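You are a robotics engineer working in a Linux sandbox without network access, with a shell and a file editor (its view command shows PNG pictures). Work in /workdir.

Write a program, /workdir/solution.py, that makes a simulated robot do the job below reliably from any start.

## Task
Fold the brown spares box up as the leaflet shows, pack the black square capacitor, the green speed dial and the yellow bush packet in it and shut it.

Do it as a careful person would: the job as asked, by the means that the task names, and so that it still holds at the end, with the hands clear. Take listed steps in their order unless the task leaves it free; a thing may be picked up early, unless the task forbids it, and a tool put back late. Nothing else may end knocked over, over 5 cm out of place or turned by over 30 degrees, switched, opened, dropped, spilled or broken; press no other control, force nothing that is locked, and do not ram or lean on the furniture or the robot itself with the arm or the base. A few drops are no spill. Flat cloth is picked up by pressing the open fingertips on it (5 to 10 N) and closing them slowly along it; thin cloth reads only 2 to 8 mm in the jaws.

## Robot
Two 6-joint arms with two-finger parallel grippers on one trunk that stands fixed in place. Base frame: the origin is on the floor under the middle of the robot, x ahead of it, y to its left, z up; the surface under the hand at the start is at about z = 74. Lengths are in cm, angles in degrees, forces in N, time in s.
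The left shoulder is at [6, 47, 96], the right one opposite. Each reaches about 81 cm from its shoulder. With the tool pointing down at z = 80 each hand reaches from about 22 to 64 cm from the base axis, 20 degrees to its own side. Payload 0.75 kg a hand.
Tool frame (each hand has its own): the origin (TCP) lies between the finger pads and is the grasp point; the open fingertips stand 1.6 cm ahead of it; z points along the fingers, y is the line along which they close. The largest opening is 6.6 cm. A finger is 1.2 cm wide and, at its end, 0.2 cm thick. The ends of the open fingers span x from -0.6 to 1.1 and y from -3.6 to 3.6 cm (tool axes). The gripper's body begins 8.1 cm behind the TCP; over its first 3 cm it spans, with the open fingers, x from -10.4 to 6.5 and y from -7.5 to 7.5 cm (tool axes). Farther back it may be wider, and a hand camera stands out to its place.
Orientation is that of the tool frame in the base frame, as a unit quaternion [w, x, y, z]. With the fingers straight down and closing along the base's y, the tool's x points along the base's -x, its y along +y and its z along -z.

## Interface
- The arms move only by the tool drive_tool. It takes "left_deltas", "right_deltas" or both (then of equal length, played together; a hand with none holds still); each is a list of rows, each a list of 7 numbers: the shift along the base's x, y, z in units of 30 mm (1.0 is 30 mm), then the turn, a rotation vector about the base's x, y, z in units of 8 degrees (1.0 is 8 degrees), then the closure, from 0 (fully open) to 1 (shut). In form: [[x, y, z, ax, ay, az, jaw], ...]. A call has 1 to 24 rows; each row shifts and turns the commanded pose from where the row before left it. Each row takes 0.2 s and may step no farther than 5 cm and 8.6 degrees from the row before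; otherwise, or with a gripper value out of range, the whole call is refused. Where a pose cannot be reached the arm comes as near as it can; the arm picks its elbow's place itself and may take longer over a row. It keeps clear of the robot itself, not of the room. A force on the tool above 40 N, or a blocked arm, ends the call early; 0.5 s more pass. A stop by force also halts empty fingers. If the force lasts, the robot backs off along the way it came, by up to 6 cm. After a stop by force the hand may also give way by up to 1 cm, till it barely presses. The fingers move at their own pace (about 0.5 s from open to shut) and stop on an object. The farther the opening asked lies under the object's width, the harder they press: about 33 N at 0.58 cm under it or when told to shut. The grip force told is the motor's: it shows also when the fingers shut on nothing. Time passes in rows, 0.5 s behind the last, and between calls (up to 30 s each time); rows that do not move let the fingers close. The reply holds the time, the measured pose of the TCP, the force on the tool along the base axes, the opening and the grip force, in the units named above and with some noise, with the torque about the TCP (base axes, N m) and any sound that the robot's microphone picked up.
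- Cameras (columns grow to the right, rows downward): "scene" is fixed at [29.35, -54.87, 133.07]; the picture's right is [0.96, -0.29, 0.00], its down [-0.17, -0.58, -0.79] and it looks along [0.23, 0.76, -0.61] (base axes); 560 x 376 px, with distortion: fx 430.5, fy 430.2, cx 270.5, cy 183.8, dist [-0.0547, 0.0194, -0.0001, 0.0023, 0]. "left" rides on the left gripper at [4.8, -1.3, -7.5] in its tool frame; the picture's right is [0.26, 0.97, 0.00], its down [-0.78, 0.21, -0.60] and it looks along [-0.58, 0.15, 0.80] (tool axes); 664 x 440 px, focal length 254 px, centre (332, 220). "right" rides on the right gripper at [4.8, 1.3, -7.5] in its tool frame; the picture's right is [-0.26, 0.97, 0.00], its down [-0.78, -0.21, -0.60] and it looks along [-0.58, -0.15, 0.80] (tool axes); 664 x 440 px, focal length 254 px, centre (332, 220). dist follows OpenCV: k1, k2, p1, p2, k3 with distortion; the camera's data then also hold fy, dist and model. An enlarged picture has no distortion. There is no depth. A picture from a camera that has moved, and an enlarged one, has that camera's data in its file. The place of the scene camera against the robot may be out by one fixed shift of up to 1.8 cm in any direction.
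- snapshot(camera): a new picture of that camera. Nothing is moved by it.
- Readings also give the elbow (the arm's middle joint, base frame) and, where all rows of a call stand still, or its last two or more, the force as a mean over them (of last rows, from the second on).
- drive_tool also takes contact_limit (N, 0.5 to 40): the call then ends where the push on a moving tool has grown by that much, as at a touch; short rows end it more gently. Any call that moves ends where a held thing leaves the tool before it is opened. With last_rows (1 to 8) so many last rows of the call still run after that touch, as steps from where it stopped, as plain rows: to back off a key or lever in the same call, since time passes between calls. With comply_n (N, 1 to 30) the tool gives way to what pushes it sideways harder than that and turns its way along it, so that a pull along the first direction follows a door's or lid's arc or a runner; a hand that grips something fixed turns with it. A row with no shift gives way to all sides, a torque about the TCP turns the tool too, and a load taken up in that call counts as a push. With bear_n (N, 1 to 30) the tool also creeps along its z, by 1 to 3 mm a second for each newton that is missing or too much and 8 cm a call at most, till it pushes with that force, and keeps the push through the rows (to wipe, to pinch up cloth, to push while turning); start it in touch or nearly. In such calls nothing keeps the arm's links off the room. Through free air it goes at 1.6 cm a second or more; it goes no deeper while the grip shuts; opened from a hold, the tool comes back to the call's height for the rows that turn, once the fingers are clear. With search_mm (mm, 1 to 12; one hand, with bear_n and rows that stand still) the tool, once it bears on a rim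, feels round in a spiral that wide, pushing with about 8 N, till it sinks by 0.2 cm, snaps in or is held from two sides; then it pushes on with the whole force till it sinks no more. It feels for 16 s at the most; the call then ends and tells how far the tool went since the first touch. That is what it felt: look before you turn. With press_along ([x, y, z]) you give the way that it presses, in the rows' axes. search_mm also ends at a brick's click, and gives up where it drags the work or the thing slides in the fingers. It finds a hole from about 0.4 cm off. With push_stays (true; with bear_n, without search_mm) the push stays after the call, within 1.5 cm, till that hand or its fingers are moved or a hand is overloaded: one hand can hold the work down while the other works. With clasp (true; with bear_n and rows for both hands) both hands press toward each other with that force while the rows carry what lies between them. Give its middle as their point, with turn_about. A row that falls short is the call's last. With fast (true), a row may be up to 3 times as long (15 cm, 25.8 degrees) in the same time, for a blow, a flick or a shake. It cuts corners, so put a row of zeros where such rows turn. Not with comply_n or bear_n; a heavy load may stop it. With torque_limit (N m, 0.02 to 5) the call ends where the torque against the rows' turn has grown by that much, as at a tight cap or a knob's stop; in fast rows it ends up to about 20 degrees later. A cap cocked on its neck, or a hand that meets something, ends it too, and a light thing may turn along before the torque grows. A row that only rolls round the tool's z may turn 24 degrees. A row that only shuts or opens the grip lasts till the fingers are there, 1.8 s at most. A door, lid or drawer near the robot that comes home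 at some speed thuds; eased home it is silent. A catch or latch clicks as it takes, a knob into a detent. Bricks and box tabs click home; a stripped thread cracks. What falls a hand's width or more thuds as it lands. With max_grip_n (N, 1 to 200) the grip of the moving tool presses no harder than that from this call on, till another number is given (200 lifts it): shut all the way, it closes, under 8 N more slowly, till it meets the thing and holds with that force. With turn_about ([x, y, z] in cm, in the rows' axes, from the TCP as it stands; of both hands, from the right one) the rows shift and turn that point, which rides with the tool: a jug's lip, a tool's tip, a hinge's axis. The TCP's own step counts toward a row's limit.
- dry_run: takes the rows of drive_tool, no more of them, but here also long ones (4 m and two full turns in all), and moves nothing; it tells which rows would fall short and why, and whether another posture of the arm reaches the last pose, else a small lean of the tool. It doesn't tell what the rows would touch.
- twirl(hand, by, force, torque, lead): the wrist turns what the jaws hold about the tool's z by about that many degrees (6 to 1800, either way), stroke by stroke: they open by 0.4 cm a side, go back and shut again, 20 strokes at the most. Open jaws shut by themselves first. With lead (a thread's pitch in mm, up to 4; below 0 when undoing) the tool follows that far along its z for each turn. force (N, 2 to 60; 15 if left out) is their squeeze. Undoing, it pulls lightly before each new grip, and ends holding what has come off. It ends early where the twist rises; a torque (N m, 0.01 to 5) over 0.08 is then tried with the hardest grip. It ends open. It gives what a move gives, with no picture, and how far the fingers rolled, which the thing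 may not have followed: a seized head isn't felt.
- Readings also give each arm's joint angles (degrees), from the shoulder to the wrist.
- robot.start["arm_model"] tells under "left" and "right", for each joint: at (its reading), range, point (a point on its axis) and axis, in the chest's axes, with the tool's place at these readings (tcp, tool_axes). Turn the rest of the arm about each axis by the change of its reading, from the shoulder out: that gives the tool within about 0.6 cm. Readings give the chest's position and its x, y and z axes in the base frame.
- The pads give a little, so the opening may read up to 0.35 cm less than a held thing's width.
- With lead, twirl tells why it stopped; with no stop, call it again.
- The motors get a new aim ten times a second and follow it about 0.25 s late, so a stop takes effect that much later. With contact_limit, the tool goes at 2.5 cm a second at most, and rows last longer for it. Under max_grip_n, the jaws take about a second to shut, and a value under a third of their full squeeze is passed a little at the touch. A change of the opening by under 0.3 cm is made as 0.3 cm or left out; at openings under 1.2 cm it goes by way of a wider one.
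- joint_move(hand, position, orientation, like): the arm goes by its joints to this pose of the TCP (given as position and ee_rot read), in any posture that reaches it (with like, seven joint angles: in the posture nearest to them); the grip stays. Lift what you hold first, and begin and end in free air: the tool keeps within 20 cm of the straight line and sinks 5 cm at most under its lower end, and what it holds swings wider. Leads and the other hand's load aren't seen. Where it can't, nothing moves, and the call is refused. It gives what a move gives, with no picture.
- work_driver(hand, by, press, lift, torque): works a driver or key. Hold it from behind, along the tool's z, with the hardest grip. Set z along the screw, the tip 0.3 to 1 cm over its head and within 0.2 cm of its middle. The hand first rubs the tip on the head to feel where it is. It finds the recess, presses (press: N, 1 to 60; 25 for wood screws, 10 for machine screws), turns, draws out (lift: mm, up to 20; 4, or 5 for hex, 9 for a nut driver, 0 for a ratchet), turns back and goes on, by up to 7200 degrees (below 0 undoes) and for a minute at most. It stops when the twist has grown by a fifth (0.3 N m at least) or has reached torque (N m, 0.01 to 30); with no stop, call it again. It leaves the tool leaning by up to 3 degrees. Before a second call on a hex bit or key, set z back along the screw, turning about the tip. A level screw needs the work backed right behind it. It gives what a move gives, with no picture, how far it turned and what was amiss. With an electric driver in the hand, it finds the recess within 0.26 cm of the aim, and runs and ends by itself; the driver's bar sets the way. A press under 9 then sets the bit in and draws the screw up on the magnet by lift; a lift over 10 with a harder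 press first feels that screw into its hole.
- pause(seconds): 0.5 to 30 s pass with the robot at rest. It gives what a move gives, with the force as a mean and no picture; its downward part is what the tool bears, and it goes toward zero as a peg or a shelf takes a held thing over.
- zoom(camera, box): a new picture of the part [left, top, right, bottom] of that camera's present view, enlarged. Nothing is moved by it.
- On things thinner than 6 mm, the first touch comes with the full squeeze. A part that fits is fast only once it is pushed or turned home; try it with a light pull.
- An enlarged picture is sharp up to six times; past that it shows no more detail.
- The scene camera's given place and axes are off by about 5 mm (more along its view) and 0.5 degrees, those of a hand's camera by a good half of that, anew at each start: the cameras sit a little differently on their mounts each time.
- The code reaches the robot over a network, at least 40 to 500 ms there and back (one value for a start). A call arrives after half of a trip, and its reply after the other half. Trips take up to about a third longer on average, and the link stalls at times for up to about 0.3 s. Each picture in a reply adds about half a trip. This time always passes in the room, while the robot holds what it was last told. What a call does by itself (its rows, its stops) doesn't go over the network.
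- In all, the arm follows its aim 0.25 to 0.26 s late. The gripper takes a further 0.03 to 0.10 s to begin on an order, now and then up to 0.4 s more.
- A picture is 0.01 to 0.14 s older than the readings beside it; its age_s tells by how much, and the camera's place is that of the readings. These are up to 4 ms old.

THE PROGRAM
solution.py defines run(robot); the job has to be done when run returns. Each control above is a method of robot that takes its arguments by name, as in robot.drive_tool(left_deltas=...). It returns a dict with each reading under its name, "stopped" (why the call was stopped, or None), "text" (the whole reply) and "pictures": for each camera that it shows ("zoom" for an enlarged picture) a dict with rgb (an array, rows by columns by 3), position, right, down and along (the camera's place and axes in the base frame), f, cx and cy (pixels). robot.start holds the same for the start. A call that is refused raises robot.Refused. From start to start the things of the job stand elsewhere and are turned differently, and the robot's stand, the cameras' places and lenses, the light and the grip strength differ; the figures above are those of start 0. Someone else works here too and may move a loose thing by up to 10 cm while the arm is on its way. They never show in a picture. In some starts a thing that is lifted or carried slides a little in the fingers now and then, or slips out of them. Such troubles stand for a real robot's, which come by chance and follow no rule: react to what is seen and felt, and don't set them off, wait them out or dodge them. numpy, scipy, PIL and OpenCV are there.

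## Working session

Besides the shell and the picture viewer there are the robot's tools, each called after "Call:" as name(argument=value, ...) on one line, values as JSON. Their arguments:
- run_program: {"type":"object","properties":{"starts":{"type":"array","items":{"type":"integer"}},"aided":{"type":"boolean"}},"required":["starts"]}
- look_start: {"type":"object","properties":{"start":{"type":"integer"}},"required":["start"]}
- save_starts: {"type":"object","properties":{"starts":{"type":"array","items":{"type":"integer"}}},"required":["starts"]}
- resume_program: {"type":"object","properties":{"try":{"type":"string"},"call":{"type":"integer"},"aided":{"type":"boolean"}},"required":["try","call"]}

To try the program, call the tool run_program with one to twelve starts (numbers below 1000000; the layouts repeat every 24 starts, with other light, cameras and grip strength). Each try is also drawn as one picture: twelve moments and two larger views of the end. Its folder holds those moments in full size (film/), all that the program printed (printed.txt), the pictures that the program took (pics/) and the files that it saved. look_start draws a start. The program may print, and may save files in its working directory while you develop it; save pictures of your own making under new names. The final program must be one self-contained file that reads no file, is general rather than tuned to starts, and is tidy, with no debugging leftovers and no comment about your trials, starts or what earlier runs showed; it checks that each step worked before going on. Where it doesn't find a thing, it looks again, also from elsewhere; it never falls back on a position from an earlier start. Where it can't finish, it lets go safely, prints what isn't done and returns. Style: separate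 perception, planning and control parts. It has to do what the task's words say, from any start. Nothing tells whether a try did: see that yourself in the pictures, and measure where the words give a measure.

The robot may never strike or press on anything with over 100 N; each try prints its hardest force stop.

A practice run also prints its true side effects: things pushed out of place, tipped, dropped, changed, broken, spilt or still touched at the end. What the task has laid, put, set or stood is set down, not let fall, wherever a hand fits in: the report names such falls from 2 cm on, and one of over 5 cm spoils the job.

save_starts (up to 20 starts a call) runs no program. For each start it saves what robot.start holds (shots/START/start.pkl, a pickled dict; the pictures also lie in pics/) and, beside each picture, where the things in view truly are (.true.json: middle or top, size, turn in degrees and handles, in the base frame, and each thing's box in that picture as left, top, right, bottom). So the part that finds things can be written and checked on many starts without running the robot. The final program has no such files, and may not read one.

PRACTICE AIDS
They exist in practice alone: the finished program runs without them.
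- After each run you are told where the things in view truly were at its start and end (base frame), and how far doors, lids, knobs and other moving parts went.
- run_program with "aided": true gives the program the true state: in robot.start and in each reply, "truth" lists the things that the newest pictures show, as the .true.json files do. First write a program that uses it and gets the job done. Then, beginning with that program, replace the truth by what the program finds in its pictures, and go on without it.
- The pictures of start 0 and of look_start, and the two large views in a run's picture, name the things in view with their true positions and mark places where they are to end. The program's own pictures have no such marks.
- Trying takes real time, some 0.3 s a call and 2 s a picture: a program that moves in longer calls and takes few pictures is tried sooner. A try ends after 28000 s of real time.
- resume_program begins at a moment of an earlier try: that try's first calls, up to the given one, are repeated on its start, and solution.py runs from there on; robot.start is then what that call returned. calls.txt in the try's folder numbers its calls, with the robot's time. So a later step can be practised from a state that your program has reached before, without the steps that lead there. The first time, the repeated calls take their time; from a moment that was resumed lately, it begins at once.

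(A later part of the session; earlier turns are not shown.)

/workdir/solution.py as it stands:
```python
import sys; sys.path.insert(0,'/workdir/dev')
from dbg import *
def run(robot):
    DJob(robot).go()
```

```bash
cd /workdir/dev; cat ctl.py; cat dbg.py; cat stub; cat build.py
```

```text
import re
from dataclasses import dataclass, replace
from geom import *

# ---------------------------------------------------------------- control

JOINT_PLAY = vec(0.15, 0.6, 0.4, 0.12, 0.2, 0.12)      # degrees by which friction holds each joint back
JOINT_STIFFNESS = vec(70, 265, 280, 25, 100, 20)       # N m per radian


class Arm:
    """One soft arm. Its command leads the pose aimed at by the joints' play and by the push that is wanted."""

    def __init__(self, side, reply):
        self.side = side
        self.finger = 0
        self.error = np.zeros(6)       # by how many degrees each joint is truly beyond its reading
        self.read(reply)
        self.width = min(OPEN, self.opening)
        self.restart()

    def read(self, reply):
        side = self.side
        w, x, y, z = reply[side + '_ee_rot']
        position, axes = vec(*reply[side + '_position']), Rotation.from_quat([x, y, z, w]).as_matrix()
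        self.force = vec(*reply[side + '_wrist_force'])
        self.opening = reply[side + '_width']
        q = np.delete(vec(*reply[side + '_joint angles']), 2)
        weights = vec(1, 1, 1, 5, 5, 5)
        for _ in range(2):
            p, R = forward(side, q)
            J = jacobian(side, q) * weights[:, None]
            rest = np.r_[position - p, rotvec(axes @ R.T)] * weights
            q = q + np.degrees(np.linalg.solve(J.T @ J + 0.5 * np.eye(6), J.T @ rest))
        self.joints = q + self.error

    def correct(self, change):
        """Takes in that the joints are this much farther from their readings."""
        self.error, self.joints = self.error + change, self.joints + change
        self.aim, self.command = self.aim + change, self.command + change

    @property
    def axes(self):
        return forward(self.side, self.joints)[1]

    @property
    def offset(self):
        return fingertip(self.finger, self.width)

    @property
    def tip(self):
        p, R = forward(self.side, self.joints)
        return p + R @ self.offset

    @property
    def target(self):
        p, R = forward(self.side, self.aim)
        return p + R @ self.offset

    def restart(self):
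        """After a stop the robot's command is the measured pose."""
        self.aim, self.command = self.joints.copy(), self.joints.copy()
        self.lead, self.travel, self.push = np.zeros(6), np.zeros(6), ZERO

    def resync(self):
        """In free air the command is the measured pose plus the play of each joint's last way."""
        lead = np.clip(self.command - self.joints, -JOINT_PLAY, JOINT_PLAY)
        self.lead = np.where(np.abs(self.travel) > 0.6, np.sign(self.travel) * JOINT_PLAY, lead)
        self.aim, self.command, self.push = self.joints.copy(), self.joints + self.lead, ZERO

    def row(self, shift=ZERO, spin=ZERO):
        return [*map(float, shift / 3), *map(float, spin / 8), float(np.clip(1 - self.width / OPEN, 0, 1))]

    def rows_to_joints(self, q):
        change = q - self.aim
        self.lead = np.clip(self.lead + 25 * change, -JOINT_PLAY, JOINT_PLAY)
        self.travel = np.where(self.travel * change > 0, self.travel + change, change)
        torque = jacobian(self.side, q, self.offset)[:3].T @ self.push / 100
        p0, R0 = forward(self.side, self.command - self.error)
        self.aim, self.command = q, q + self.lead + np.degrees(torque / JOINT_STIFFNESS)
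        p1, R1 = forward(self.side, self.command - self.error)
        shift, spin = p1 - p0, np.degrees(rotvec(R1 @ R0.T))
        count = int(max(1, np.ceil(np.linalg.norm(shift) / 4.9), np.ceil(np.linalg.norm(spin) / 8.5)))
        return [self.row(shift / count, spin / count)] * count

    def rows_along(self, steps, pace=1.0):
        """Rows that take the working tip through these steps in straight lines, at most pace cm a row."""
        rows, before = [], dict(vars(self))
        self.travel = np.zeros(6)
        for step in steps:
            p0, R0, width0, push0 = self.target, forward(self.side, self.aim)[1], self.width, self.push
            p1 = p0 if step.point is None else step.point
            spin = ZERO if step.axes is None else rotvec(step.axes @ R0.T)
            width1 = width0 if step.width is None else step.width
            push1 = push0 if step.push is None else step.push
            count = int(max(step.rows, np.ceil(np.linalg.norm(p1 - p0) / pace), np.ceil(np.linalg.norm(spin) / 0.12)))
            for share in np.arange(1, count + 1) / count:
                self.width, self.push = width0 + (width1 - width0) * share, push0 + (push1 - push0) * share
                axes = rotation(spin * share) @ R0
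                q = inverse(self.side, p0 + (p1 - p0) * share - axes @ self.offset, axes)
                if q is None or np.abs(q - self.aim).max() > 60:
                    vars(self).update(before)
                    raise Trouble(f'the {self.side} hand cannot reach {np.round(p1, 1)}')
                rows += self.rows_to_joints(q)
        return rows

    def rows_relaxing(self, leaving):
        """Rows that take the strain off a tip in contact, but for that along the way by which it will leave."""
        lag, axes = self.tip - self.target, forward(self.side, self.aim)[1]
        q = inverse(self.side, self.tip - leaving * (lag @ leaving) - axes @ self.offset, axes)
        self.aim, self.push = self.aim if q is None else q, ZERO
        return self.rows_to_joints(self.aim) + [self.row()]

    def rows_swinging(self, goal, count):
        """Rows that go by the joints, so that no wrist joint runs into its stop."""
        start = self.aim
        self.travel, self.push = np.zeros(6), ZERO
        return [row for share in np.arange(1, count + 1) / count for row in self.rows_to_joints(start + (goal - start) * share)]

    def swing_length(self, goal):
        poses = [forward(self.side, q) for q in np.linspace(self.aim, goal, 9)]
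        return int(8 * max(max(np.linalg.norm(b[0] - a[0]) / 4.0, np.linalg.norm(rotvec(b[1] @ a[1].T)) / 0.135)
                           for a, b in zip(poses, poses[1:]))) + 2


class Hands:
    """Drives the two arms."""

    def __init__(self, robot):
        self.robot = robot
        self.reply = robot.start
        self.clicks = 0
        self.arms = {side: Arm(side, robot.start) for side in SHOULDER}

    def note(self, reply):
        self.reply = reply
        self.clicks += sum(line.count('click') for line in reply['text'].splitlines() if 'heard' in line)
        for arm in self.arms.values():
            arm.read(reply)

    def wait(self, seconds):
        if seconds:
            self.note(self.robot.pause(seconds=seconds))

    def play(self, rows, **options):
        """Plays the rows of one or both arms."""
        count = max(map(len, rows.values()))
        rows = {arm: own + [arm.row()] * (count - len(own)) for arm, own in rows.items()}
        for first in range(0, count, 24):
            deltas = {arm.side + '_deltas': own[first:first + 24] for arm, own in rows.items()}
            try:
                self.note(self.robot.drive_tool(**deltas, **options))
                stopped = self.reply['stopped']
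                if any(float(cm) > 1.5 or float(degrees) > 8 for cm, degrees in
                       re.findall(r'short by ([\d.]+) cm and ([\d.]+) degrees', self.reply['text'])):
                    stopped = 'an arm fell short of its goal'
            except self.robot.Refused as refusal:
                stopped = str(refusal)
            if stopped:
                for arm in rows:
                    arm.restart()
                if 'held thing' in stopped:
                    return
                raise Trouble(stopped)

    def move(self, arm, *steps, pace=2.5, **options):
        self.play({arm: arm.rows_along(steps, pace)}, **options)

    def follow(self, paths, pace):
        """Takes each arm through its steps one by one, and makes up for the height by which friction leaves the tip off."""
        bias = dict.fromkeys(paths, 0.0)
        for steps in zip(*paths.values()):
            self.play({arm: arm.rows_along([replace(step, point=step.point + UP * bias[arm])], pace) for arm, step in zip(paths, steps)})
            for arm, step in zip(paths, steps):
                bias[arm] = np.clip(bias[arm] + 0.8 * (step.point[2] - arm.tip[2]), -1.5, 1.5)

    def settle(self, points, tolerance=0.35):
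        """In free air: goes on toward each arm's point till the readings say that it is there."""
        for _ in range(3):
            self.play({arm: arm.rows_along([Step(point, push=ZERO)], 2.5) for arm, point in points.items()})
            for arm in points:
                arm.resync()
            points = {arm: point for arm, point in points.items() if np.linalg.norm(arm.tip - point) > tolerance}
            if not points:
                break

    def swing(self, goals):
        """In free air: takes the arms by their joints to these angles, in step with each other."""
        count = max(arm.swing_length(q) for arm, q in goals.items())
        self.play({arm: arm.rows_swinging(q, count) for arm, q in goals.items()})
        for arm in goals:
            arm.resync()

    def bear(self, steps, newtons, along=-UP, **options):
        """Goes through each arm's steps while the robot itself keeps the tools pressing."""
        self.play({arm: arm.rows_along(own) for arm, own in steps.items()},
                  bear_n=float(newtons), press_along=list(map(float, along)), **options)

    def land(self, arms, newtons=3):
        """Lets the fingertips sink from just above a surface till they rest there."""
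        sinking = arms
        for count in range(5):
            before = {arm: arm.tip[2] for arm in sinking}
            self.bear({arm: [Step(rows=5)] for arm in sinking}, newtons)
            sinking = [arm for arm in sinking if before[arm] - arm.tip[2] > 0.1]
            if not sinking:
                break
        for arm in arms:
            arm.aim, arm.command = arm.joints.copy(), arm.joints + arm.lead

    def load(self, arms, newtons):
        """Builds up a downward push by stages, since how much of it arrives depends on the posture."""
        for _ in range(3):
            steps = {arm: Step(push=arm.push - UP * 0.4 * (newtons - arm.force[2]), rows=2) for arm in arms if arm.force[2] < newtons - 4}
            if steps:
                self.play({arm: arm.rows_along([step]) for arm, step in steps.items()})

    def press(self, arm, newtons, brace=ZERO):
        """Presses down with a tip that has landed, and keeps pressing."""
        self.load([arm], newtons)
        self.bear({arm: [Step(push=arm.push + brace, rows=6)]}, newtons, push_stays=True)

    def back_off(self, shifts):
        """Leaves contacts in which the robot has shifted the command, and finds the command again."""
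        starts = {arm: arm.tip for arm in shifts}
        for _ in range(3):
            before = {arm: arm.joints for arm in shifts}
            self.play({arm: arm.rows_relaxing(unit(shift)) + arm.rows_along([Step(arm.target + shift)], 1.5)
                       for arm, shift in shifts.items()})
            for arm in shifts:
                arm.travel, arm.command = arm.joints - before[arm], arm.joints + arm.lead
                arm.resync()
            shifts = {arm: shift for arm, shift in shifts.items() if (arm.tip - starts[arm]) @ shift < 0.4 * shift @ shift}
            if not shifts:
                break

    def withdraw(self, arm, shift):
        """Shifts the command as it is, also from a pose that the arm was forced into."""
        count = int(np.linalg.norm(shift)) + 1
        self.play({arm: [arm.row(shift / count)] * count})
        arm.restart()
import builtins,pickle,glob,os,time as _time
import job,see,ctl,plan
from job import *
np.set_printoptions(precision=1,suppress=True,linewidth=200)
NAME={'left side':'near side','right side':'far side','left front ear':'near front ear','right front ear':'far front ear','left back ear':'near back ear','right back ear':'far back ear','front wall':'front','wall top':'top','inner wall':'inner','back wall':'back','lid':'lid','lid flap':'flap','left lid wing':'near wing','right lid wing':'far wing'}
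short=lambda k:''.join(w[0] for w in k.split()) if ' ' in k else k
_files={}
def log(*a,f='log.txt'):
    for n in {f,'more.txt'}:
        if n not in _files: _files[n]=open(n,'w')
        _files[n].write(' '.join(map(str,a))+'\n'); _files[n].flush()
def more(*a): log(*a,f='more.txt')
def desc(st):
    z=st.axes[:,2]; return f"{st.side[0]} tilt{np.degrees(np.arccos(-z[2])):.0f} az{np.degrees(np.arctan2(z[1],z[0])):.0f} x{st.axes[:,0].round(1)} f{st.finger} e{st.ease:.1f}"
class Spy:
    def __init__(s,robot):
        s.robot=robot; s.start=robot.start; s.Refused=robot.Refused; s.T={}; s.calls=0; s.time=robot.start['time']; s.shots=[]; s.take(robot.start)
    def take(s,r):
        s.live={t['name']:t for t in r.get('truth',[])}; s.T.update(s.live); s.time=r.get('time',s.time)
    def __getattr__(s,name):
        def call(**k):
            s.calls+=1; r=getattr(s.robot,name)(**k); s.take(r); return r
        return call
    def box(s):
        b=s.T['brown spares box']; box=Box(*b['centre'][:2],b['yaw'],{NAME[n[17:]]:t['now'] for n,t in s.T.items() if n[17:] in NAME}); box.tilt=b['tilt']; return box
class DEyes(Eyes):
    fits=[]
    def take(s,side):
        v=super().take(side); a=s.arms[side]
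        v.pack=dict(side=side,png=cv2.imencode('.png',v.rgb)[1],eye=v.eye,axes=v.axes,f=v.focal,c=v.middle,joints=a.joints,opening=a.opening,hue=v.card_hue,call=s.robot.calls)
        return v
    def track(s,views,box,unsure,*a):
        s.last=(views,box,unsure); s.fit=super().track(views,box,unsure,*a); s.fits.append((s.fit,s.last)); return s.fit
    def confirm(s,views,box,unsure):
        s.last=(views,box,unsure); s.fit=super().confirm(views,box,unsure); return s.fit
class DHands(Hands):
    def note(s,r):
        super().note(r); j=s.job; b=j.box
        ex=[l[:160] for l in r['text'].split('\n') if not l.startswith(('left_','right_','time','chest','truth','stops so','left j','right j'))]
        if ex: log('TXT',r['time'],ex,f='log.txt' if r['stopped'] and 'held thing' not in r['stopped'] or 'heard' in str(ex) else 'more.txt')
    def play(s,rows,**o):
        try: super().play(rows,**o)
        finally:
            b=s.job.box
            more(' ',s.robot.calls,s.robot.time,*[f"{a.side[0]}{b.local(a.tip).round(1)} F{(b.axes.T@a.force).round(0)} w{a.opening:.1f}".replace('. ',' ').replace('  ',' ') for a in rows],f"b{o['bear_n']:.0f}" if 'bear_n' in o else '',s.job.changes())
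class DJob(Job):
    assist=False
    def __init__(s,robot):
        JOB[:]=[s]; s.spy=robot=Spy(robot); job.Hands,job.Eyes=DHands,DEyes; super().__init__(robot); s.hands.job=s; s.step=0; s.seen={}; s.told={}; s.aided=bool(robot.T)
        builtins.print=lambda *a,**k:log('PRINT',s.spy.time,*a)
        off=lambda f:abs(float(os.path.basename(f)[:-4])-robot.start['time'])
        if robot.start['time']>1: log('start',robot.start['time'],robot.start['left_position'])
        for f in sorted([f for f in sorted(glob.glob("/workdir/runs/*/ck/*.pkl"))[::-1] if off(f)<0.7],key=lambda f:round(off(f),1)):
            c=pickle.load(open(f,'rb'))
            if np.allclose(c['at'],robot.start['left_position'],atol=0.08):
                for side,v in c['arms'].items(): vars(s.arms[side]).update(v)
                vars(s.eyes).update(c['eyes']); vars(s).update(c['job']); s.hands.clicks=c['clicks']; robot.T=c['T']|robot.T; robot.calls=c['calls']; log('resumed',f[14:],'step',s.step); s.resumed=True; break
    def checkpoint(s):
        s.hands.wait(0.5); os.makedirs('ck',exist_ok=True)
        pickle.dump(dict(at=s.hands.reply['left_position'],arms={k:dict(vars(a)) for k,a in s.arms.items()},eyes={k:v for k,v in vars(s.eyes).items() if k not in('robot','arms','last','fit')},
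            job={k:v for k,v in vars(s).items() if k not in('spy','hands','arms','eyes','seen','told','aided','assist','views')},clicks=s.hands.clicks,T=s.spy.T,calls=s.spy.calls),open(f"ck/{s.spy.time:.1f}.pkl",'wb'))
    def changes(s):
        if not s.aided: return ''
        b=s.spy.box(); now={short(k):f'{v:.0f}'.replace('-0','0') for k,v in b.angles.items()}|{'box':f'({b.origin[0]:.1f},{b.origin[1]:.1f},{b.yaw:.0f})','tilt':str(b.tilt)}|{i.colour:'(%.1f,%.1f,%.1f)t%s'%(*b.local(vec(*t['centre'])),t['tilt']) for i in ITEMS for t in [s.spy.T.get(i.name)] if t and 10<=s.step<=12}
        o=' '.join(f'{k}={v}' for k,v in now.items() if s.seen.get(k,'0')!=v); s.seen=now; return o
    def report(s,kind):
        views,prior,full=s.eyes.last; unsure=full if kind=='glance' else full[0]; fit=s.eyes.fit; e=fit.box
        if s.aided and kind=='look': s.spy.snapshot(camera='scene')
        t=s.spy.box() if s.aided else e
        if not hasattr(s,'offset'): s.offset=e.origin-t.origin; log('offset',s.offset[:2],*[a.error for a in s.arms.values()])
        t=t.shifted(s.offset)
        os.makedirs('views',exist_ok=True); pickle.dump(dict(kind=kind,views=[v.pack for v in views],prior=prior,unsure=full,truth=t if s.aided else None,est=e,live=list(s.spy.live),T=s.spy.T),open(f'views/{s.spy.calls:04d}.pkl','wb'))
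        d=np.r_[e.origin[:2]-t.origin[:2],e.yaw-t.yaw]; o=[]; miss=np.linalg.norm(d[:2])>1.2 or abs(d[2])>4
        for k,v in t.angles.items():
            err=e.angles[k]-v
            if abs(v-s.told.get(k,0))>2.5 or abs(err)>4 or k in unsure: o.append(f'{short(k)}={v:.0f}'+(f'({err:+.0f})' if abs(err)>=2.5 else '')); s.told[k]=v
            miss|=abs(err)>10 and not(s.step==17 and (kind=='glance' and k not in unsure or 'wing' in k))
        if kind=='look': s.checkpoint()
        log(kind[0].upper(),f'{s.spy.time:.0f}s c{s.spy.calls} q{fit.quality:.2f}/{fit.shown:.0f} ({t.origin[0]:.1f},{t.origin[1]:.1f},{t.yaw:.0f})'+(f'{d.round(1)}' if abs(d[:2]).max()>0.45 or abs(d[2])>1.5 else ''),*o,'MISS'*bool(miss),f='log.txt' if kind=='look' or unsure or miss else 'more.txt')
        if miss and s.assist:
            s.box=Box(*(t if np.linalg.norm(d[:2])>1.2 or abs(d[2])>4 else e).origin[:2],t.yaw,{k:v if abs(e.angles[k]-v)>6 else e.angles[k] for k,v in t.angles.items()})
            if kind=='look': s.checkpoint(); log('  fixed c%d'%s.spy.calls)
    def look(s,*a):
        s.eyes.fits.clear()
        try: super().look(*a)
        finally:
            if s.eyes.fits: s.eyes.fit,s.eyes.last=max(s.eyes.fits,key=lambda f:f[0].quality); s.report('look')
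    def glance(s,*a):
        try: super().glance(*a)
        finally: s.report('glance')
    def travel(s,*st):
        more('travel',*map(desc,st)); super().travel(*st)
    def go(s,last=99):
        try:
            if s.__dict__.pop('resumed',0) and 10<=s.step<=12: s.look()
            for s.step in range(s.step,min(last+1,18)):
                more('STEP',s.step); s.ensure(s.tasks()[s.step-1]) if s.step else s.find_box()
            log('END',s.spy.time)
        except Trouble as t: log('FAIL step',s.step,s.spy.time,t)
_find=job.find_item
def find(views,item,box,middle,reach):
    e=_find(views,item,box,middle,reach); j=JOB[0]; t=j.spy.T.get(item.name); o=None
    if e is not None:
        o=str(e.place[:2])
        if t: o+=str(np.r_[e.place[:2]-t['centre'][:2]-j.offset[:2]+(turn(UP,t['yaw'])@X*0.4*(item.colour=='black'))[:2],(e.yaw-t['yaw']+90)%180-90])
    if len(views)==1:
        os.makedirs('close',exist_ok=True); pickle.dump(dict(views=[views[0].pack],est=box,item=item,T=j.spy.T,offset=j.offset),open(f'close/{j.spy.calls:04d}.pkl','wb'))
    log('  item',item.colour,o,f='log.txt' if len(views)==1 else 'more.txt'); return e
job.find_item=find; JOB=[]
for n in ('drag','fold','fold_ear','nudge','pull','roll','carry','pack','lift_lid','shut','press_lid'):
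    if hasattr(Skills,n):
        def f(s,*a,n=n): log('>',n,*[getattr(x,'name',x) for x in a if type(x)!=tuple]); return getattr(Skills,n)(s,*a)
        setattr(DJob,n,f)
#!/bin/sh
printf "import sys; sys.path.insert(0,'/workdir/dev')\nfrom dbg import *\ndef run(robot):\n    DJob(robot).go()\n" > /workdir/solution.py
import re,ast
HEAD='''"""Folds the spares box, packs the three parts into it and shuts it.

The parts of this file: models of the box and the arms, planning, perception, control, and the job itself."""
import re
from collections import Counter
from collections.abc import Callable
from contextlib import suppress
from copy import copy
from dataclasses import dataclass, replace
from itertools import product, takewhile

import cv2
import numpy as np
from scipy.ndimage import gaussian_filter1d, uniform_filter1d
from scipy.optimize import minimize
from scipy.spatial.distance import cdist
from scipy.spatial.transform import Rotation
'''
parts=[]
for f in ('geom','plan','see','ctl','job'):
    lines=open(f'/workdir/dev/{f}.py').read().split('\n')
    for l in lines:
        if re.match(r'(from|import) ',l) and '*' not in l:
            for n in re.split(r',\s*',l.split('import ')[1]): assert n in HEAD,l
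    parts.append('\n'.join(l for l in lines if not re.match(r'(from|import) ',l)).strip('\n'))
src=HEAD+'\n\n'+'\n\n\n'.join(parts)+'\n'
tree=ast.parse(src)
defs=[n.name for n in ast.walk(tree) if isinstance(n,(ast.FunctionDef,ast.ClassDef))]+[t.id for n in tree.body if isinstance(n,ast.Assign) for u in n.targets for t in ast.walk(u) if isinstance(t,ast.Name)]
print('unused:',[d for d in defs if len(re.findall(r'\b'+d+r'\b',src))<2 and d!='run'])
top=[n.name for n in tree.body if hasattr(n,'name')]+[t.id for n in tree.body if isinstance(n,ast.Assign) for u in n.targets for t in ast.walk(u) if isinstance(t,ast.Name)]
print('twice:',{d for d in top if top.count(d)>1},'lines',src.count('\n'),'widest',max(map(len,src.split('\n'))))
open('/workdir/solution.py','w').write(src)
```

```bash
cd /workdir/dev; cat see.py
```

```text
import cv2
from copy import copy
from scipy.ndimage import gaussian_filter1d, uniform_filter1d
from scipy.optimize import minimize
from plan import *

# ---------------------------------------------------------------- perception

NAMES = list(PANELS)
HUE_STEP = 0.075        # log(green / red) of card over that of wood


def _lineage(name):
    return [name] + _lineage(PANELS[name][0]) if name else []


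def _edge_samples():
    """Points along the cuts, creases and slots of the flat blank: panel, place, direction.

    The foot of each ear is left out, since the slots in the base look like it."""
    lines = [(0, vec(s * 2.9, -7.36), vec(s * 6.1, -7.36)) for s in (1, -1)]
    for index, name in reversed(list(enumerate(NAMES))):
        outline = np.array(PANELS[name][3], float)
        edges = [(index, a, b) for a, b in zip(outline, np.roll(outline, -1, 0))]
        lines += edges[:-1] if 'ear' in name.split() else edges
    panels, places, directions = [], np.zeros((0, 2)), []
    for index, a, b in lines:
        count = int(np.linalg.norm(b - a) / 0.8)
        children = [np.float32(panel[3]) for panel in PANELS.values() if panel[0] == NAMES[index]]
        for place in a + np.outer(np.arange(count) + 0.5, b - a) / max(count, 1):
            if all(cv2.pointPolygonTest(child, tuple(place), True) < -0.05 for child in children):
                panels.append(index)
                directions.append([*unit(b - a), 0])
                places = np.vstack([places, place])
    return np.array(panels), np.c_[places, np.full(len(places), CARD / 2)], np.array(directions)


EDGE_PANEL, EDGE_PLACE, EDGE_DIRECTION = _edge_samples()
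EDGE_MOVED_BY = np.array([[crease in _lineage(name) for crease in CREASES] for name in NAMES])[EDGE_PANEL]


def _half_planes(outline):
    hull = cv2.convexHull(np.float32(outline))[:, 0].astype(float)
    along = np.roll(hull, -1, 0) - hull
    outward = along[:, ::-1] * (1, -1) / np.linalg.norm(along, axis=1)[:, None]
    return outward, (outward * hull).sum(1)


PANEL_BOUNDS = [_half_planes(panel[3]) for panel in PANELS.values()]


class Shape:
    """The box's edges, faces and creases in the base frame."""

    def __init__(self, box):
        poses = panel_poses(box.angles).values()
        self.turns = np.array([box.axes @ R for R, _ in poses])
        self.shifts = np.array([box.at(*t) for _, t in poses])
        self.points = np.einsum('nij,nj->ni', self.turns[EDGE_PANEL], EDGE_PLACE) + self.shifts[EDGE_PANEL]
        self.directions = np.einsum('nij,nj->ni', self.turns[EDGE_PANEL], EDGE_DIRECTION)
        placed = list(zip(PANELS.values(), self.turns, self.shifts))
        self.faces = [np.c_[panel[3], np.full(len(panel[3]), CARD / 2)] @ R.T + t for panel, R, t in placed]
        self.pivots = np.array([R @ vec(*panel[1], CARD / 2) + t for panel, R, t in placed[1:]])
        self.hinges = np.array([R @ panel[2] for panel, R, _ in placed[1:]])

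    def faces_between(self, eye, point):
        """The faces that have the eye on one side and the point on the other."""
        return [face for face, R in zip(self.faces, self.turns) if ((eye - face[0]) @ R[:, 2]) * ((point - face[0]) @ R[:, 2]) < 0]

    def hidden_from(self, eye):
        """Which edge points lie behind another panel."""
        hidden = np.zeros(len(self.points), bool)
        for index, (R, t, (outward, bound)) in enumerate(zip(self.turns, self.shifts, PANEL_BOUNDS)):
            start, ends = (eye - t) @ R - UP * CARD / 2, (self.points - t) @ R - UP * CARD / 2
            behind = (ends[:, 2] * np.sign(start[2]) < -0.1) & (EDGE_PANEL != index)
            hits = start + (ends[behind] - start) * (start[2] / (start[2] - ends[behind, 2]))[:, None]
            hidden[behind] |= (hits[:, :2] @ outward.T < bound + 0.1).all(1)
        return hidden


def finger_hulls(width):
    """Convex pieces that enclose the fingers, in the tool frame."""
    sections = ((2.0, 0.9, 0.5), (-3.0, 2.7, 2.3)), ((-2.4, 2.7, 5.5), (-5.0, 3.2, 6.0))
    return [np.array([(0.25 + a * half, s * (width / 2 + y), z) for z, half, back in piece for a in (1, -1) for y in (-0.3, back)])
            for piece in sections for s in (1, -1)]


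def disc(size):
    return cv2.getStructuringElement(cv2.MORPH_ELLIPSE, (size, size))


class View:
    """A hand camera's picture, and where it is believed to have been taken from."""

    def __init__(self, picture, arm, mount):
        self.side, self.joints, self.rgb = arm.side, arm.joints, picture['rgb']
        self.focal, self.middle = picture['f'], vec(picture['cx'], picture['cy'])
        (read_at, read_axes), (position, axes) = forward(arm.side, arm.joints - arm.error), forward(arm.side, arm.joints)
        spin = axes @ read_axes.T
        self.eye = position + spin @ (picture['position'] - read_at) + axes @ mount[:3]
        self.axes = rotation(axes @ mount[3:]) @ spin @ frame(picture['along'], picture['down'])
        logs = np.log(self.rgb.astype(np.float32) + 6)
        self.light, self.hue = logs.mean(2), logs[..., 1] - logs[..., 0]
        smooth = cv2.GaussianBlur(logs, (0, 0), 1.2)
        self.green, self.blue = smooth[..., 1] - smooth[..., 0], smooth[..., 2] - smooth[..., 1]
        self.brown = (self.blue < -0.14) & (self.light > 4.2)
        self.shade = smooth.mean(2) - (np.median(self.light[self.brown]) if self.brown.any() else 4.8)
        fingers = np.zeros(self.light.shape, np.uint8)
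        for hull in finger_hulls(arm.opening):
            cv2.fillConvexPoly(fingers, cv2.convexHull(np.int32(self.project(hull @ axes.T + position)[0])), 1)
        grey = (self.green + self.blue > -0.38) & (self.green < 0.25)
        self.black = cv2.morphologyEx(np.uint8((self.shade < -0.55) & (grey | (fingers > 0))), cv2.MORPH_OPEN, disc(3))
        _, blobs = cv2.connectedComponents(self.black)
        from_outside = np.isin(blobs, np.r_[blobs[-1], blobs[:, 0], blobs[:, -1]]) * self.black
        self.masks = {}
        self.fingers = cv2.dilate(from_outside & cv2.dilate(fingers, disc(15)), disc(7))
        self.clear = np.float32(1 - cv2.dilate(cv2.morphologyEx(self.black, cv2.MORPH_CLOSE, disc(11)), disc(5)))
        self.clear[[0, -1]] = self.clear[:, [0, -1]] = 0

    def moved(self, change):
        """The same picture, taken to be from a place shifted and turned by this much."""
        other = copy(self)
        other.eye, other.axes = self.eye + change[:3], rotation(change[3:]) @ self.axes
        return other

    def hue_counts(self):
        return np.histogram(cv2.GaussianBlur(self.hue, (0, 0), 2)[self.brown], 100, (-0.5, 0))[0]

    def tell_card(self, card_hue):
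        """How much each pixel looks like card: 1 for card, 0 for anything else, a half where it is too dark to say."""
        self.card_hue = card_hue
        hue = cv2.GaussianBlur(self.hue, (0, 0), 1.0) - card_hue
        card = np.interp(hue / HUE_STEP, (-0.85, -0.25, 0.6, 1.2), (0, 1, 1, 0)) * np.interp(self.blue, (-0.7, -0.55, -0.14, -0.08), (0, 1, 1, 0))
        lit = np.interp(self.shade, (-0.9, -0.45), (0, 1)) * self.clear
        self.card = np.float32(0.5 + (card - 0.5) * lit)

    def project(self, points):
        """Pixels, and pixels per centimetre there."""
        local = (points - self.eye) @ self.axes
        scale = self.focal / np.maximum(local[..., 2], 0.5)
        return self.middle + local[..., :2] * scale[..., None], scale

    @staticmethod
    def sample(image, pixels, outside=0.0):
        grid = np.float32(pixels).reshape(len(pixels), -1, 2)
        return cv2.remap(image, grid, None, cv2.INTER_LINEAR, borderValue=outside).reshape(pixels.shape[:-1])

    def coloured(self, colour):
        if colour not in self.masks:
            self.masks[colour] = self.pixels_of(colour)
        return self.masks[colour]

    def pixels_of(self, colour):
        """The pixels of this colour, judged against the browns of table and card, with their shaded borders."""
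        brown = np.median(self.blue[self.brown])
        if colour == 'green':
            return np.float32(self.green > self.card_hue / 2 + 0.17) * (cv2.dilate(np.uint8(self.green > 0.3), disc(9)) > 0)
        if colour == 'yellow':
            core = (self.blue < brown - 0.3) & (self.green > self.card_hue - 0.06) | (self.blue < brown - 0.5)
        else:
            core = (self.green + self.blue > 0.6 * (self.card_hue + brown)) & (self.shade < 0.2) | (self.black > 0)
            core &= cv2.dilate(np.uint8(self.green > 0.25), disc(9)) == 0
        core = np.uint8(core & (self.fingers == 0))
        lit = cv2.morphologyEx(self.shade, cv2.MORPH_CLOSE, np.ones((25, 25))).clip(None, -0.1)
        return np.float32(core | cv2.dilate(core, disc(5)) & (self.shade < lit - 0.35) & (self.fingers == 0))

    def silhouette(self, faces):
        mask = np.zeros(self.light.shape, np.float32)
        for face in faces:
            cv2.fillPoly(mask, [np.int32(self.project(face)[0] * 8)], 1, shift=3)
        return mask


class Sight:
    """The edge points of a shape that a view shows, with the direction across each in the picture."""

    def __init__(self, view, shape, chosen=True):
        self.view, self.shape = view, shape
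        pixels, scale = view.project(shape.points)
        along = view.project(shape.points + shape.directions * 0.1)[0] - pixels
        length = np.linalg.norm(along, axis=1) + 1e-9
        shown = (view.sample(view.clear, pixels) > 0.99) & ~shape.hidden_from(view.eye) & (length > 0.02 * scale) & (scale < 60)
        shown &= chosen
        self.index = np.flatnonzero(shown)
        self.pixels, self.scale = pixels[shown], scale[shown]
        self.along = (along / length[:, None])[shown]
        self.across = self.along[:, ::-1] * (1, -1)
        self.weight = np.minimum(length / (0.1 * scale), 1)[shown]
        self.mask = view.silhouette(shape.faces)

    def profiles(self, image, offsets, outside=0.0):
        """The image across each edge, at these offsets in centimetres."""
        steps = offsets[:, None, None] * self.across[:, None, None] + vec(-0.3, -0.1, 0.1, 0.3)[:, None] * self.along[:, None, None]
        return self.view.sample(image, self.pixels[:, None, None] + steps * self.scale[:, None, None, None], outside).mean(2)

    def polarity(self):
        """1 or -1 for points of the outline, by the side on which the box is; 0 for inner edges."""
        step = self.profiles(self.mask, vec(-0.7, -0.35, 0.35, 0.7)) @ vec(0.5, 0.5, -0.5, -0.5)
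        return np.where(abs(step) > 0.7, np.sign(step), 0)

    def outline_strength(self, reach):
        """Where, within reach of each outline point, card gives way to something else."""
        offsets = np.arange(-reach - 0.8, reach + 0.81, 0.1)
        card = uniform_filter1d(self.profiles(self.view.card, offsets, 0.5), 7, axis=1)
        return offsets[8:-8], (card[:, 4:-12] - card[:, 12:-4]) * self.polarity()[:, None]

    def edge_strength(self, reach):
        """Steps in hue or light, and dark lines, within reach of each edge point; about 1 for a plain edge."""
        offsets = np.arange(-reach - 0.48, reach + 0.49, 0.06)
        light, hue = (self.profiles(image, offsets) for image in (self.view.light, self.view.hue))
        slope = lambda profile: gaussian_filter1d(profile, 2.0, order=1, axis=1) * 7
        line = np.maximum(gaussian_filter1d(light - light.mean(), 3.0, order=2, axis=1), 0) * 35
        strength = np.sqrt((slope(hue) / HUE_STEP) ** 2 + (slope(light) / 0.3) ** 2 + (line / 0.2) ** 2)
        return offsets[8:-8], (strength * (self.profiles(self.view.clear, offsets).min(1) > 0.99)[:, None])[:, 8:-8]

    def matches(self, reach):
        """By how much each edge point is off across its edge, and how sure that is."""
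        offsets, strength = self.outline_strength(reach) if reach > 0.6 else self.edge_strength(reach)
        peaks = np.zeros_like(strength)
        peaks[:, 1:-1] = strength[:, 1:-1] * ((strength[:, 1:-1] >= strength[:, 2:]) & (strength[:, 1:-1] >= strength[:, :-2]))
        best = (np.minimum(peaks, 1.5) * np.exp(-(offsets / reach) ** 2)).argmax(1)
        return offsets[best], np.clip(peaks[np.arange(len(best)), best] * 2 - 0.5, 0, 1) * self.weight

    def slopes(self, origin):
        """How each edge point moves across its edge with the box's x, y, yaw and creases, and with the camera's pose."""
        shape, view = self.shape, self.view
        points = shape.points[self.index]
        local = (points - view.eye) @ view.axes
        normal = np.c_[self.across, -(self.across * local[:, :2]).sum(1) / local[:, 2]] @ view.axes.T
        swings = np.einsum('ijk,ik->ij', np.cross(shape.hinges, points[:, None] - shape.pivots), normal) * EDGE_MOVED_BY[self.index]
        by_box = np.c_[normal[:, :2], np.radians(np.cross(points - origin, normal)[:, 2]), np.radians(swings)]
        return by_box, -np.c_[normal, np.cross(points - view.eye, normal)]

    def agreement(self):
        """How well the picture bears the shape out: by its edges, and by the card within its outline."""
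        edges = (np.minimum(self.edge_strength(0.15)[1].max(1), 1) - 0.45) @ self.weight if len(self.index) else 0.0
        scale = self.view.project(self.shape.shifts[0])[1]
        return edges + 0.5 * ((self.view.card - 0.5) * self.mask).sum() / max(scale, 6) ** 2

    def outline_found(self):
        """How many points of the outline the picture shows where they should be, and how many it could show."""
        if not len(self.index):
            return vec(0, 0)
        weight = self.weight * abs(self.polarity())
        found = (self.outline_strength(0.25)[1].max(1) > 0.3) | (self.edge_strength(0.15)[1].max(1) > 0.8)
        return vec(found @ weight, weight.sum())


def search(views, box, reach, spread):
    """The box, moved within reach (cm) and spread (degrees) to where its outline covers most card."""
    cell, half = 0.4, int((38 + reach) / 0.4)
    grid = (np.indices((2 * half + 1,) * 2).transpose(2, 1, 0) - half) * cell + box.origin[:2]
    cards = []
    for view in views:
        pixels, scale = view.project(np.dstack([grid, np.full(grid.shape[:2], TABLE_Z)]))
        cards.append(np.float32((view.sample(view.card, pixels, 0.5) - 0.5) * np.minimum(scale / 5, 1)))
    best = (-np.inf,)
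    for yaw in box.yaw + np.arange(-spread, spread + 1, 2.5):
        faces, scores = Shape(Box(*box.origin[:2], yaw, box.angles)).faces, 0
        for view, card in zip(views, cards):
            mask = np.zeros((191, 191), np.float32)
            for face in faces:
                shadow = view.eye + (face - view.eye) * (view.eye[2] - TABLE_Z) / np.maximum(view.eye[2] - face[:, 2:], 2)
                cv2.fillPoly(mask, [np.int32(((shadow - box.origin)[:, :2] / cell + 95) * 8)], 1, shift=3)
            scores = scores + cv2.matchTemplate(card, mask - cv2.GaussianBlur(mask, (0, 0), 7) * 0.85, cv2.TM_CCORR)
        _, score, _, place = cv2.minMaxLoc(scores)
        best = max(best, (score, *(box.origin[:2] + (vec(*place) - (half - 95)) * cell), yaw))
    return Box(*best[1:], box.angles)


COARSE, FINE = (2, 1.5, 1, 0.8), (0.5, 0.5, 0.3, 0.3)
VIEW_DOUBT = vec(0.25, 0.25, 0.25, 0.007, 0.007, 0.007)


class Fit:
    """The box and the cameras' poses, adjusted within their doubts till the edges match the pictures."""

    def __init__(self, views, box, doubts, reaches, view_doubt=VIEW_DOUBT):
        start, count = np.r_[box.origin[:2], box.yaw, [box.angles[name] for name in CREASES]], 3 + len(CREASES)
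        prior = 1 / np.r_[doubts, np.tile(view_doubt, len(views))] ** 2
        change = np.zeros(len(prior))
        self.box, self.views, self.information = box, views, np.zeros((len(prior),) * 2)
        for reach in reaches:
            shape, blocks = Shape(self.box), []
            for k, view in enumerate(self.views):
                sight = Sight(view, shape)
                if len(sight.index):
                    slopes = np.zeros((len(sight.index), len(prior)))
                    slopes[:, :count], slopes[:, count + 6 * k:count + 6 * k + 6] = sight.slopes(self.box.origin)
                    blocks.append((slopes, *sight.matches(reach)))
            if not blocks:
                break
            slopes, offsets, sure = map(np.concatenate, zip(*blocks))
            step = np.zeros(len(prior))
            for _ in range(4):
                weights = sure / (1 + ((offsets - slopes @ step) / (0.35 * reach)) ** 2) ** 2 / 0.3 ** 2
                self.information = slopes.T @ (slopes * weights[:, None])
                step = np.linalg.solve(self.information + np.diag(prior), slopes.T @ (weights * offsets) - prior * change)
            change += step
            values = start + change[:count]
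            self.box = Box(*values[:3], dict(zip(CREASES, values[3:])))
            self.views = [view.moved(own) for view, own in zip(views, change[count:].reshape(-1, 6))]
        found, self.shown = sum(Sight(view, Shape(self.box)).outline_found() for view in self.views)
        self.quality = found / (self.shown + 5)


def scan(views, box, name, options):
    """The box with that one of the optional angles, at this crease and beyond it, which the pictures bear out best."""
    chosen = EDGE_MOVED_BY[:, CREASES.index(name)]
    boxes = [box.folded(angles) for angles in options]
    return max(boxes, key=lambda box: sum(Sight(view, shape, chosen).agreement() for shape in [Shape(box)] for view in views))


def rescan(views, box, unsure):
    """Tries the unsure creases through their ranges."""
    span = lambda name, step: np.arange(unsure[name][0], unsure[name][1] + 1, step)
    for outer, beyond in (('front', 'inner'), ('back', 'lid')):
        if outer in unsure and beyond in unsure:
            box = scan(views, box, outer, [{outer: a, beyond: b} for a in span(outer, 5.0) for b in span(beyond, 7.0)])
    for name in sorted(unsure, key=CREASES.index):
        box = scan(views, box, name, [{name: angle} for angle in span(name, 3.0)])
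    return box


def doubts_of(box, shift, spin, bend):
    """Doubts of the box's x, y, yaw and creases; a crease that has never been bent is flat."""
    return np.r_[shift, shift, spin, [bend if abs(box.angles[name]) > 3 and name != 'top' else min(bend, 0.7) for name in CREASES]]


class Patch:
    """The part of a view round a spot on the table: which pixels have an item's colour, which may hide it,
    and how much of its setting is the brown of table or card."""

    def __init__(self, view, item, shape):
        middle, scale = view.project(item.place + UP)
        self.view, self.zoom, self.corner = view, 8 / scale, middle - 7 * scale
        grid = np.indices((112, 112)).transpose(2, 1, 0) / self.zoom + self.corner
        self.coloured = cv2.morphologyEx(view.sample(view.coloured(item.colour), grid), cv2.MORPH_CLOSE, disc(13))
        screen = np.maximum(view.silhouette(shape.faces_between(view.eye, item.place + UP)), view.fingers)
        self.shown = np.maximum(1 - view.sample(screen, grid, 1.0), self.coloured)
        ring = cv2.circle(np.zeros((112, 112), np.uint8), (56, 56), 34, 1, 12) > 0
        self.setting = view.sample(np.float32(view.blue < np.median(view.blue[view.brown]) * 0.6), grid)[ring].mean()

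    def overlap(self, item):
        """The area that the item's outline shares with its colour, and the area that the two cover together."""
        mask = np.zeros((224, 224), np.uint8)
        for part in item.parts():
            pixels = (self.view.project(part)[0] - self.corner) * self.zoom * 2 + 0.5
            cv2.fillConvexPoly(mask, cv2.convexHull(np.int32(pixels * 8)), 255, shift=3)
        mask = cv2.resize(mask, (112, 112), interpolation=cv2.INTER_AREA)
        counted, mask = self.shown * (cv2.dilate(mask, np.ones((17, 17))) > 0), mask / 255
        return vec((np.minimum(mask, self.coloured) * counted).sum(), (np.maximum(mask, self.coloured) * counted).sum())


def ridge_strength(view, item):
    """How plain the long edges of the item's top are in the picture."""
    top, across = item.parts()[0][:4], turn(UP, item.yaw) @ Y
    points = np.vstack([np.linspace(top[0], top[1], 12)[2:-2], np.linspace(top[2], top[3], 12)[2:-2]])
    pixels = view.project(points[:, None] + np.linspace(-0.3, 0.3, 5)[:, None] * across)[0]
    profiles = view.sample(view.light, pixels).reshape(2, -1, 5).mean(1)
    return np.abs(np.diff(profiles)).sum() * (view.sample(view.coloured(item.colour), pixels).mean() > 0.5)


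def fit_item(views, item, shape):
    """The item, shifted and turned till its outline matches its colour in the pictures, and how well it then does."""
    patches = [Patch(view, item, shape) for view in views]
    posed = lambda v: replace(item, place=item.place + vec(v[0], v[1], 0), yaw=v[2] * 30)

    def mismatch(v):
        shared, covered = sum(patch.overlap(posed(v)) for patch in patches)
        return -shared / (covered + 60)

    def improved(v):
        return minimize(mismatch, v, method='Nelder-Mead', options={'initial_simplex': v + 0.5 * np.eye(4, 3), 'xatol': 0.03, 'fatol': 0.002}).x

    v = improved(vec(0, 0, item.yaw / 30))
    v = improved(min((vec(v[0], v[1], yaw) for yaw in np.arange(0, 6, 0.5)), key=mismatch))
    if item.foot:
        v = min((vec(v[0], v[1], yaw) for yaw in np.arange(0, 6, 0.2)),
                key=lambda v: mismatch(v) - 0.1 * np.mean([ridge_strength(view, posed(v)) for view in views]))
    return -mismatch(v) * min(1, max(patch.setting for patch in patches) / 0.7), posed(v)


def find_item(views, item, box, middle, reach):
    """The item where the pictures show it within reach of a spot, or None."""
    cells = np.arange(-reach, reach + 0.1, 0.5)
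    grid = np.stack(np.meshgrid(cells, cells, [1.0]), -1)[:, :, 0] + vec(*middle[:2], TABLE_Z)
    votes = np.zeros(grid.shape[:2], np.float32)
    for view in views:
        mask = np.uint8(view.sample(view.coloured(item.colour), view.project(grid)[0]) > 0.5)
        mask = cv2.morphologyEx(cv2.morphologyEx(mask, cv2.MORPH_CLOSE, disc(3)), cv2.MORPH_OPEN, disc(3))
        _, blobs, stats, _ = cv2.connectedComponentsWithStats(mask)
        votes += mask * (stats[blobs, cv2.CC_STAT_AREA] < 240)
    peaks, (x, y, _) = cv2.GaussianBlur(votes, (0, 0), 3), grid.transpose(2, 0, 1)
    peaks *= (peaks == cv2.dilate(peaks, disc(11))) & (x > PLATFORM_X + 7) & (y > WORK_Y[0] - 6) & (y < WORK_Y[1])
    spots = [grid.reshape(-1, 3)[k] - UP for k in np.argsort(-peaks, axis=None)[:6] if peaks.flat[k] > 0.2]
    fits = [fit_item(views, replace(item, place=spot + UP * CARD * box.covers(spot)), Shape(box)) for spot in spots]
    match, found = max(fits, key=lambda fit: fit[0], default=(0, None))
    return found if match > 0.58 else None


class Eyes:
    """Keeps track of the box through the hand cameras."""

    def __init__(self, robot, arms):
        self.robot, self.arms = robot, arms
        self.mounts = {side: np.zeros(6) for side in arms}
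        self.hues = {side: np.zeros(100) for side in arms}

    def take(self, side):
        """A new view. The card's hue is found from the pair of peaks that wood and card make among all hues seen."""
        view = View(self.robot.snapshot(camera=side)['pictures'][side], self.arms[side], self.mounts[side])
        self.hues[side] += view.hue_counts()
        counts = gaussian_filter1d(self.hues[side], 2)
        view.tell_card(-0.5 + 0.005 * ((counts[15:] * counts[:-15]).argmax() + 15.5))
        return view

    @staticmethod
    def resect(view, box, reach, spread):
        """Where the camera was, if the box lies as believed."""
        seen = search([view], box, reach, spread)
        spin = box.axes @ seen.axes.T
        moved = view.moved(np.r_[box.at(*seen.local(view.eye)) - view.eye, rotvec(spin)])
        return Fit([moved], box, doubts_of(box, 0.01, 0.01, 0.01), COARSE + COARSE[2:] + FINE, vec(2, 2, 2, 0.1, 0.1, 0.1))

    def discover(self, views, guess):
        """The flat blank, roughly, from cameras that are not calibrated yet; None if no view shows it."""
        boxes = [search([view], guess, 22, 60) for view in views]
        found = [box for view, box in zip(views, boxes) if self.resect(view, box, 2, 2.5).quality > 0.65]
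        return Box(*np.mean([(*box.origin[:2], box.yaw) for box in found], 0)) if found else None

    def calibrate(self, views, box):
        """Finds each arm's joint errors and camera mount from views of the flat blank; None if too few show it."""
        spread = np.r_[np.radians([0.7, 0.7, 0.7, 2, 2, 2]), [0.3] * 3, np.radians([0.4] * 3)]
        prior, noise = np.diag(1 / np.r_[spread, spread, 3, 3, 0.2] ** 2), np.diag(vec(0.15, 0.15, 0.15, 0.004, 0.004, 0.004) ** 2)
        cases = []
        for view in views:
            fit = self.resect(view, box, 7, 10)
            if fit.quality > 0.65 and fit.shown > 25:
                _, tool, axes, pivots = chain(view.side, view.joints)
                slopes, first = np.zeros((6, 27)), 12 * list(self.arms).index(view.side)
                slopes[:, first:first + 6] = np.vstack([np.cross(axes, view.eye - pivots).T, axes.T])
                slopes[:, first + 6:first + 12] = np.kron(np.eye(2), tool)
                slopes[:2, 24:26], slopes[:, 26] = -np.eye(2), -np.r_[np.cross(UP, view.eye - box.origin), UP]
                error = np.r_[fit.views[0].eye - view.eye, rotvec(fit.views[0].axes @ view.axes.T)]
                weight = np.linalg.inv(np.linalg.inv(fit.information[-6:, -6:] + 1e-3 * np.eye(6)) + noise)
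                cases.append((slopes, weight, error, view.side))
        if min(sum(case[3] == side for case in cases) for side in self.arms) < 3:
            return None
        trust = np.ones(len(cases))
        for _ in range(6):
            x = np.linalg.solve(prior + sum(t * J.T @ W @ J for t, (J, W, _, _) in zip(trust, cases)),
                                sum(t * J.T @ W @ e for t, (J, W, e, _) in zip(trust, cases)))
            trust = [1 / (1 + (e - J @ x) @ W @ (e - J @ x) / 15) for J, W, e, _ in cases]
        for side, own in zip(self.arms, x[:24].reshape(2, 12)):
            self.arms[side].correct(np.degrees(own[:6]))
            self.mounts[side] = self.mounts[side] + own[6:]
        return Box(*(box.origin[:2] + x[24:26]), box.yaw + np.degrees(x[26]))

    def track(self, views, box, guesses):
        """The box as it is now. Each guess gives the range of angles of the creases that may have been bent."""
        fits, sides = [], {name: (60, 100) for name in SIDES if box.angles[name] > 50}
        for reach, spread in ((4, 10), (15, 40)):
            for unsure in guesses:
                angles = box.angles | {name: (low + high) / 2 for name, (low, high) in unsure.items() if not low <= box.angles[name] <= high}
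                found = search(views, box.folded(angles), reach, spread)
                fit = Fit(views, found, doubts_of(found, 2, 5, 4), COARSE[1:] + FINE[:2])
                found = rescan(fit.views, fit.box.folded(angles), sides | unsure)
                fits.append(Fit(views, found, doubts_of(found, 1, 2, 3), FINE))
            best = max(fits, key=lambda fit: fit.quality)
            if best.quality > 0.8:
                break
        return best

    def confirm(self, views, box, unsure):
        """The box as views from close by show it, if it is still about where it was."""
        found, doubts = box.folded({name: max(box.angles[name], 25) for name in unsure}), doubts_of(box, 0.7, 2.5, 1.5)
        if unsure:
            doubts[[3 + CREASES.index(name) for name in unsure]] = 15
            fit = Fit(views, found, doubts, COARSE[1:] + FINE)
            views, found = fit.views, rescan(fit.views, fit.box, unsure)
        fit = Fit(views, found, doubts_of(found, 0.5, 1.5, 1.5), FINE if unsure else COARSE[2:] + FINE)
        fit.box = fit.box.folded({name: angle for name, angle in box.angles.items() if name not in unsure})
        return fit
```

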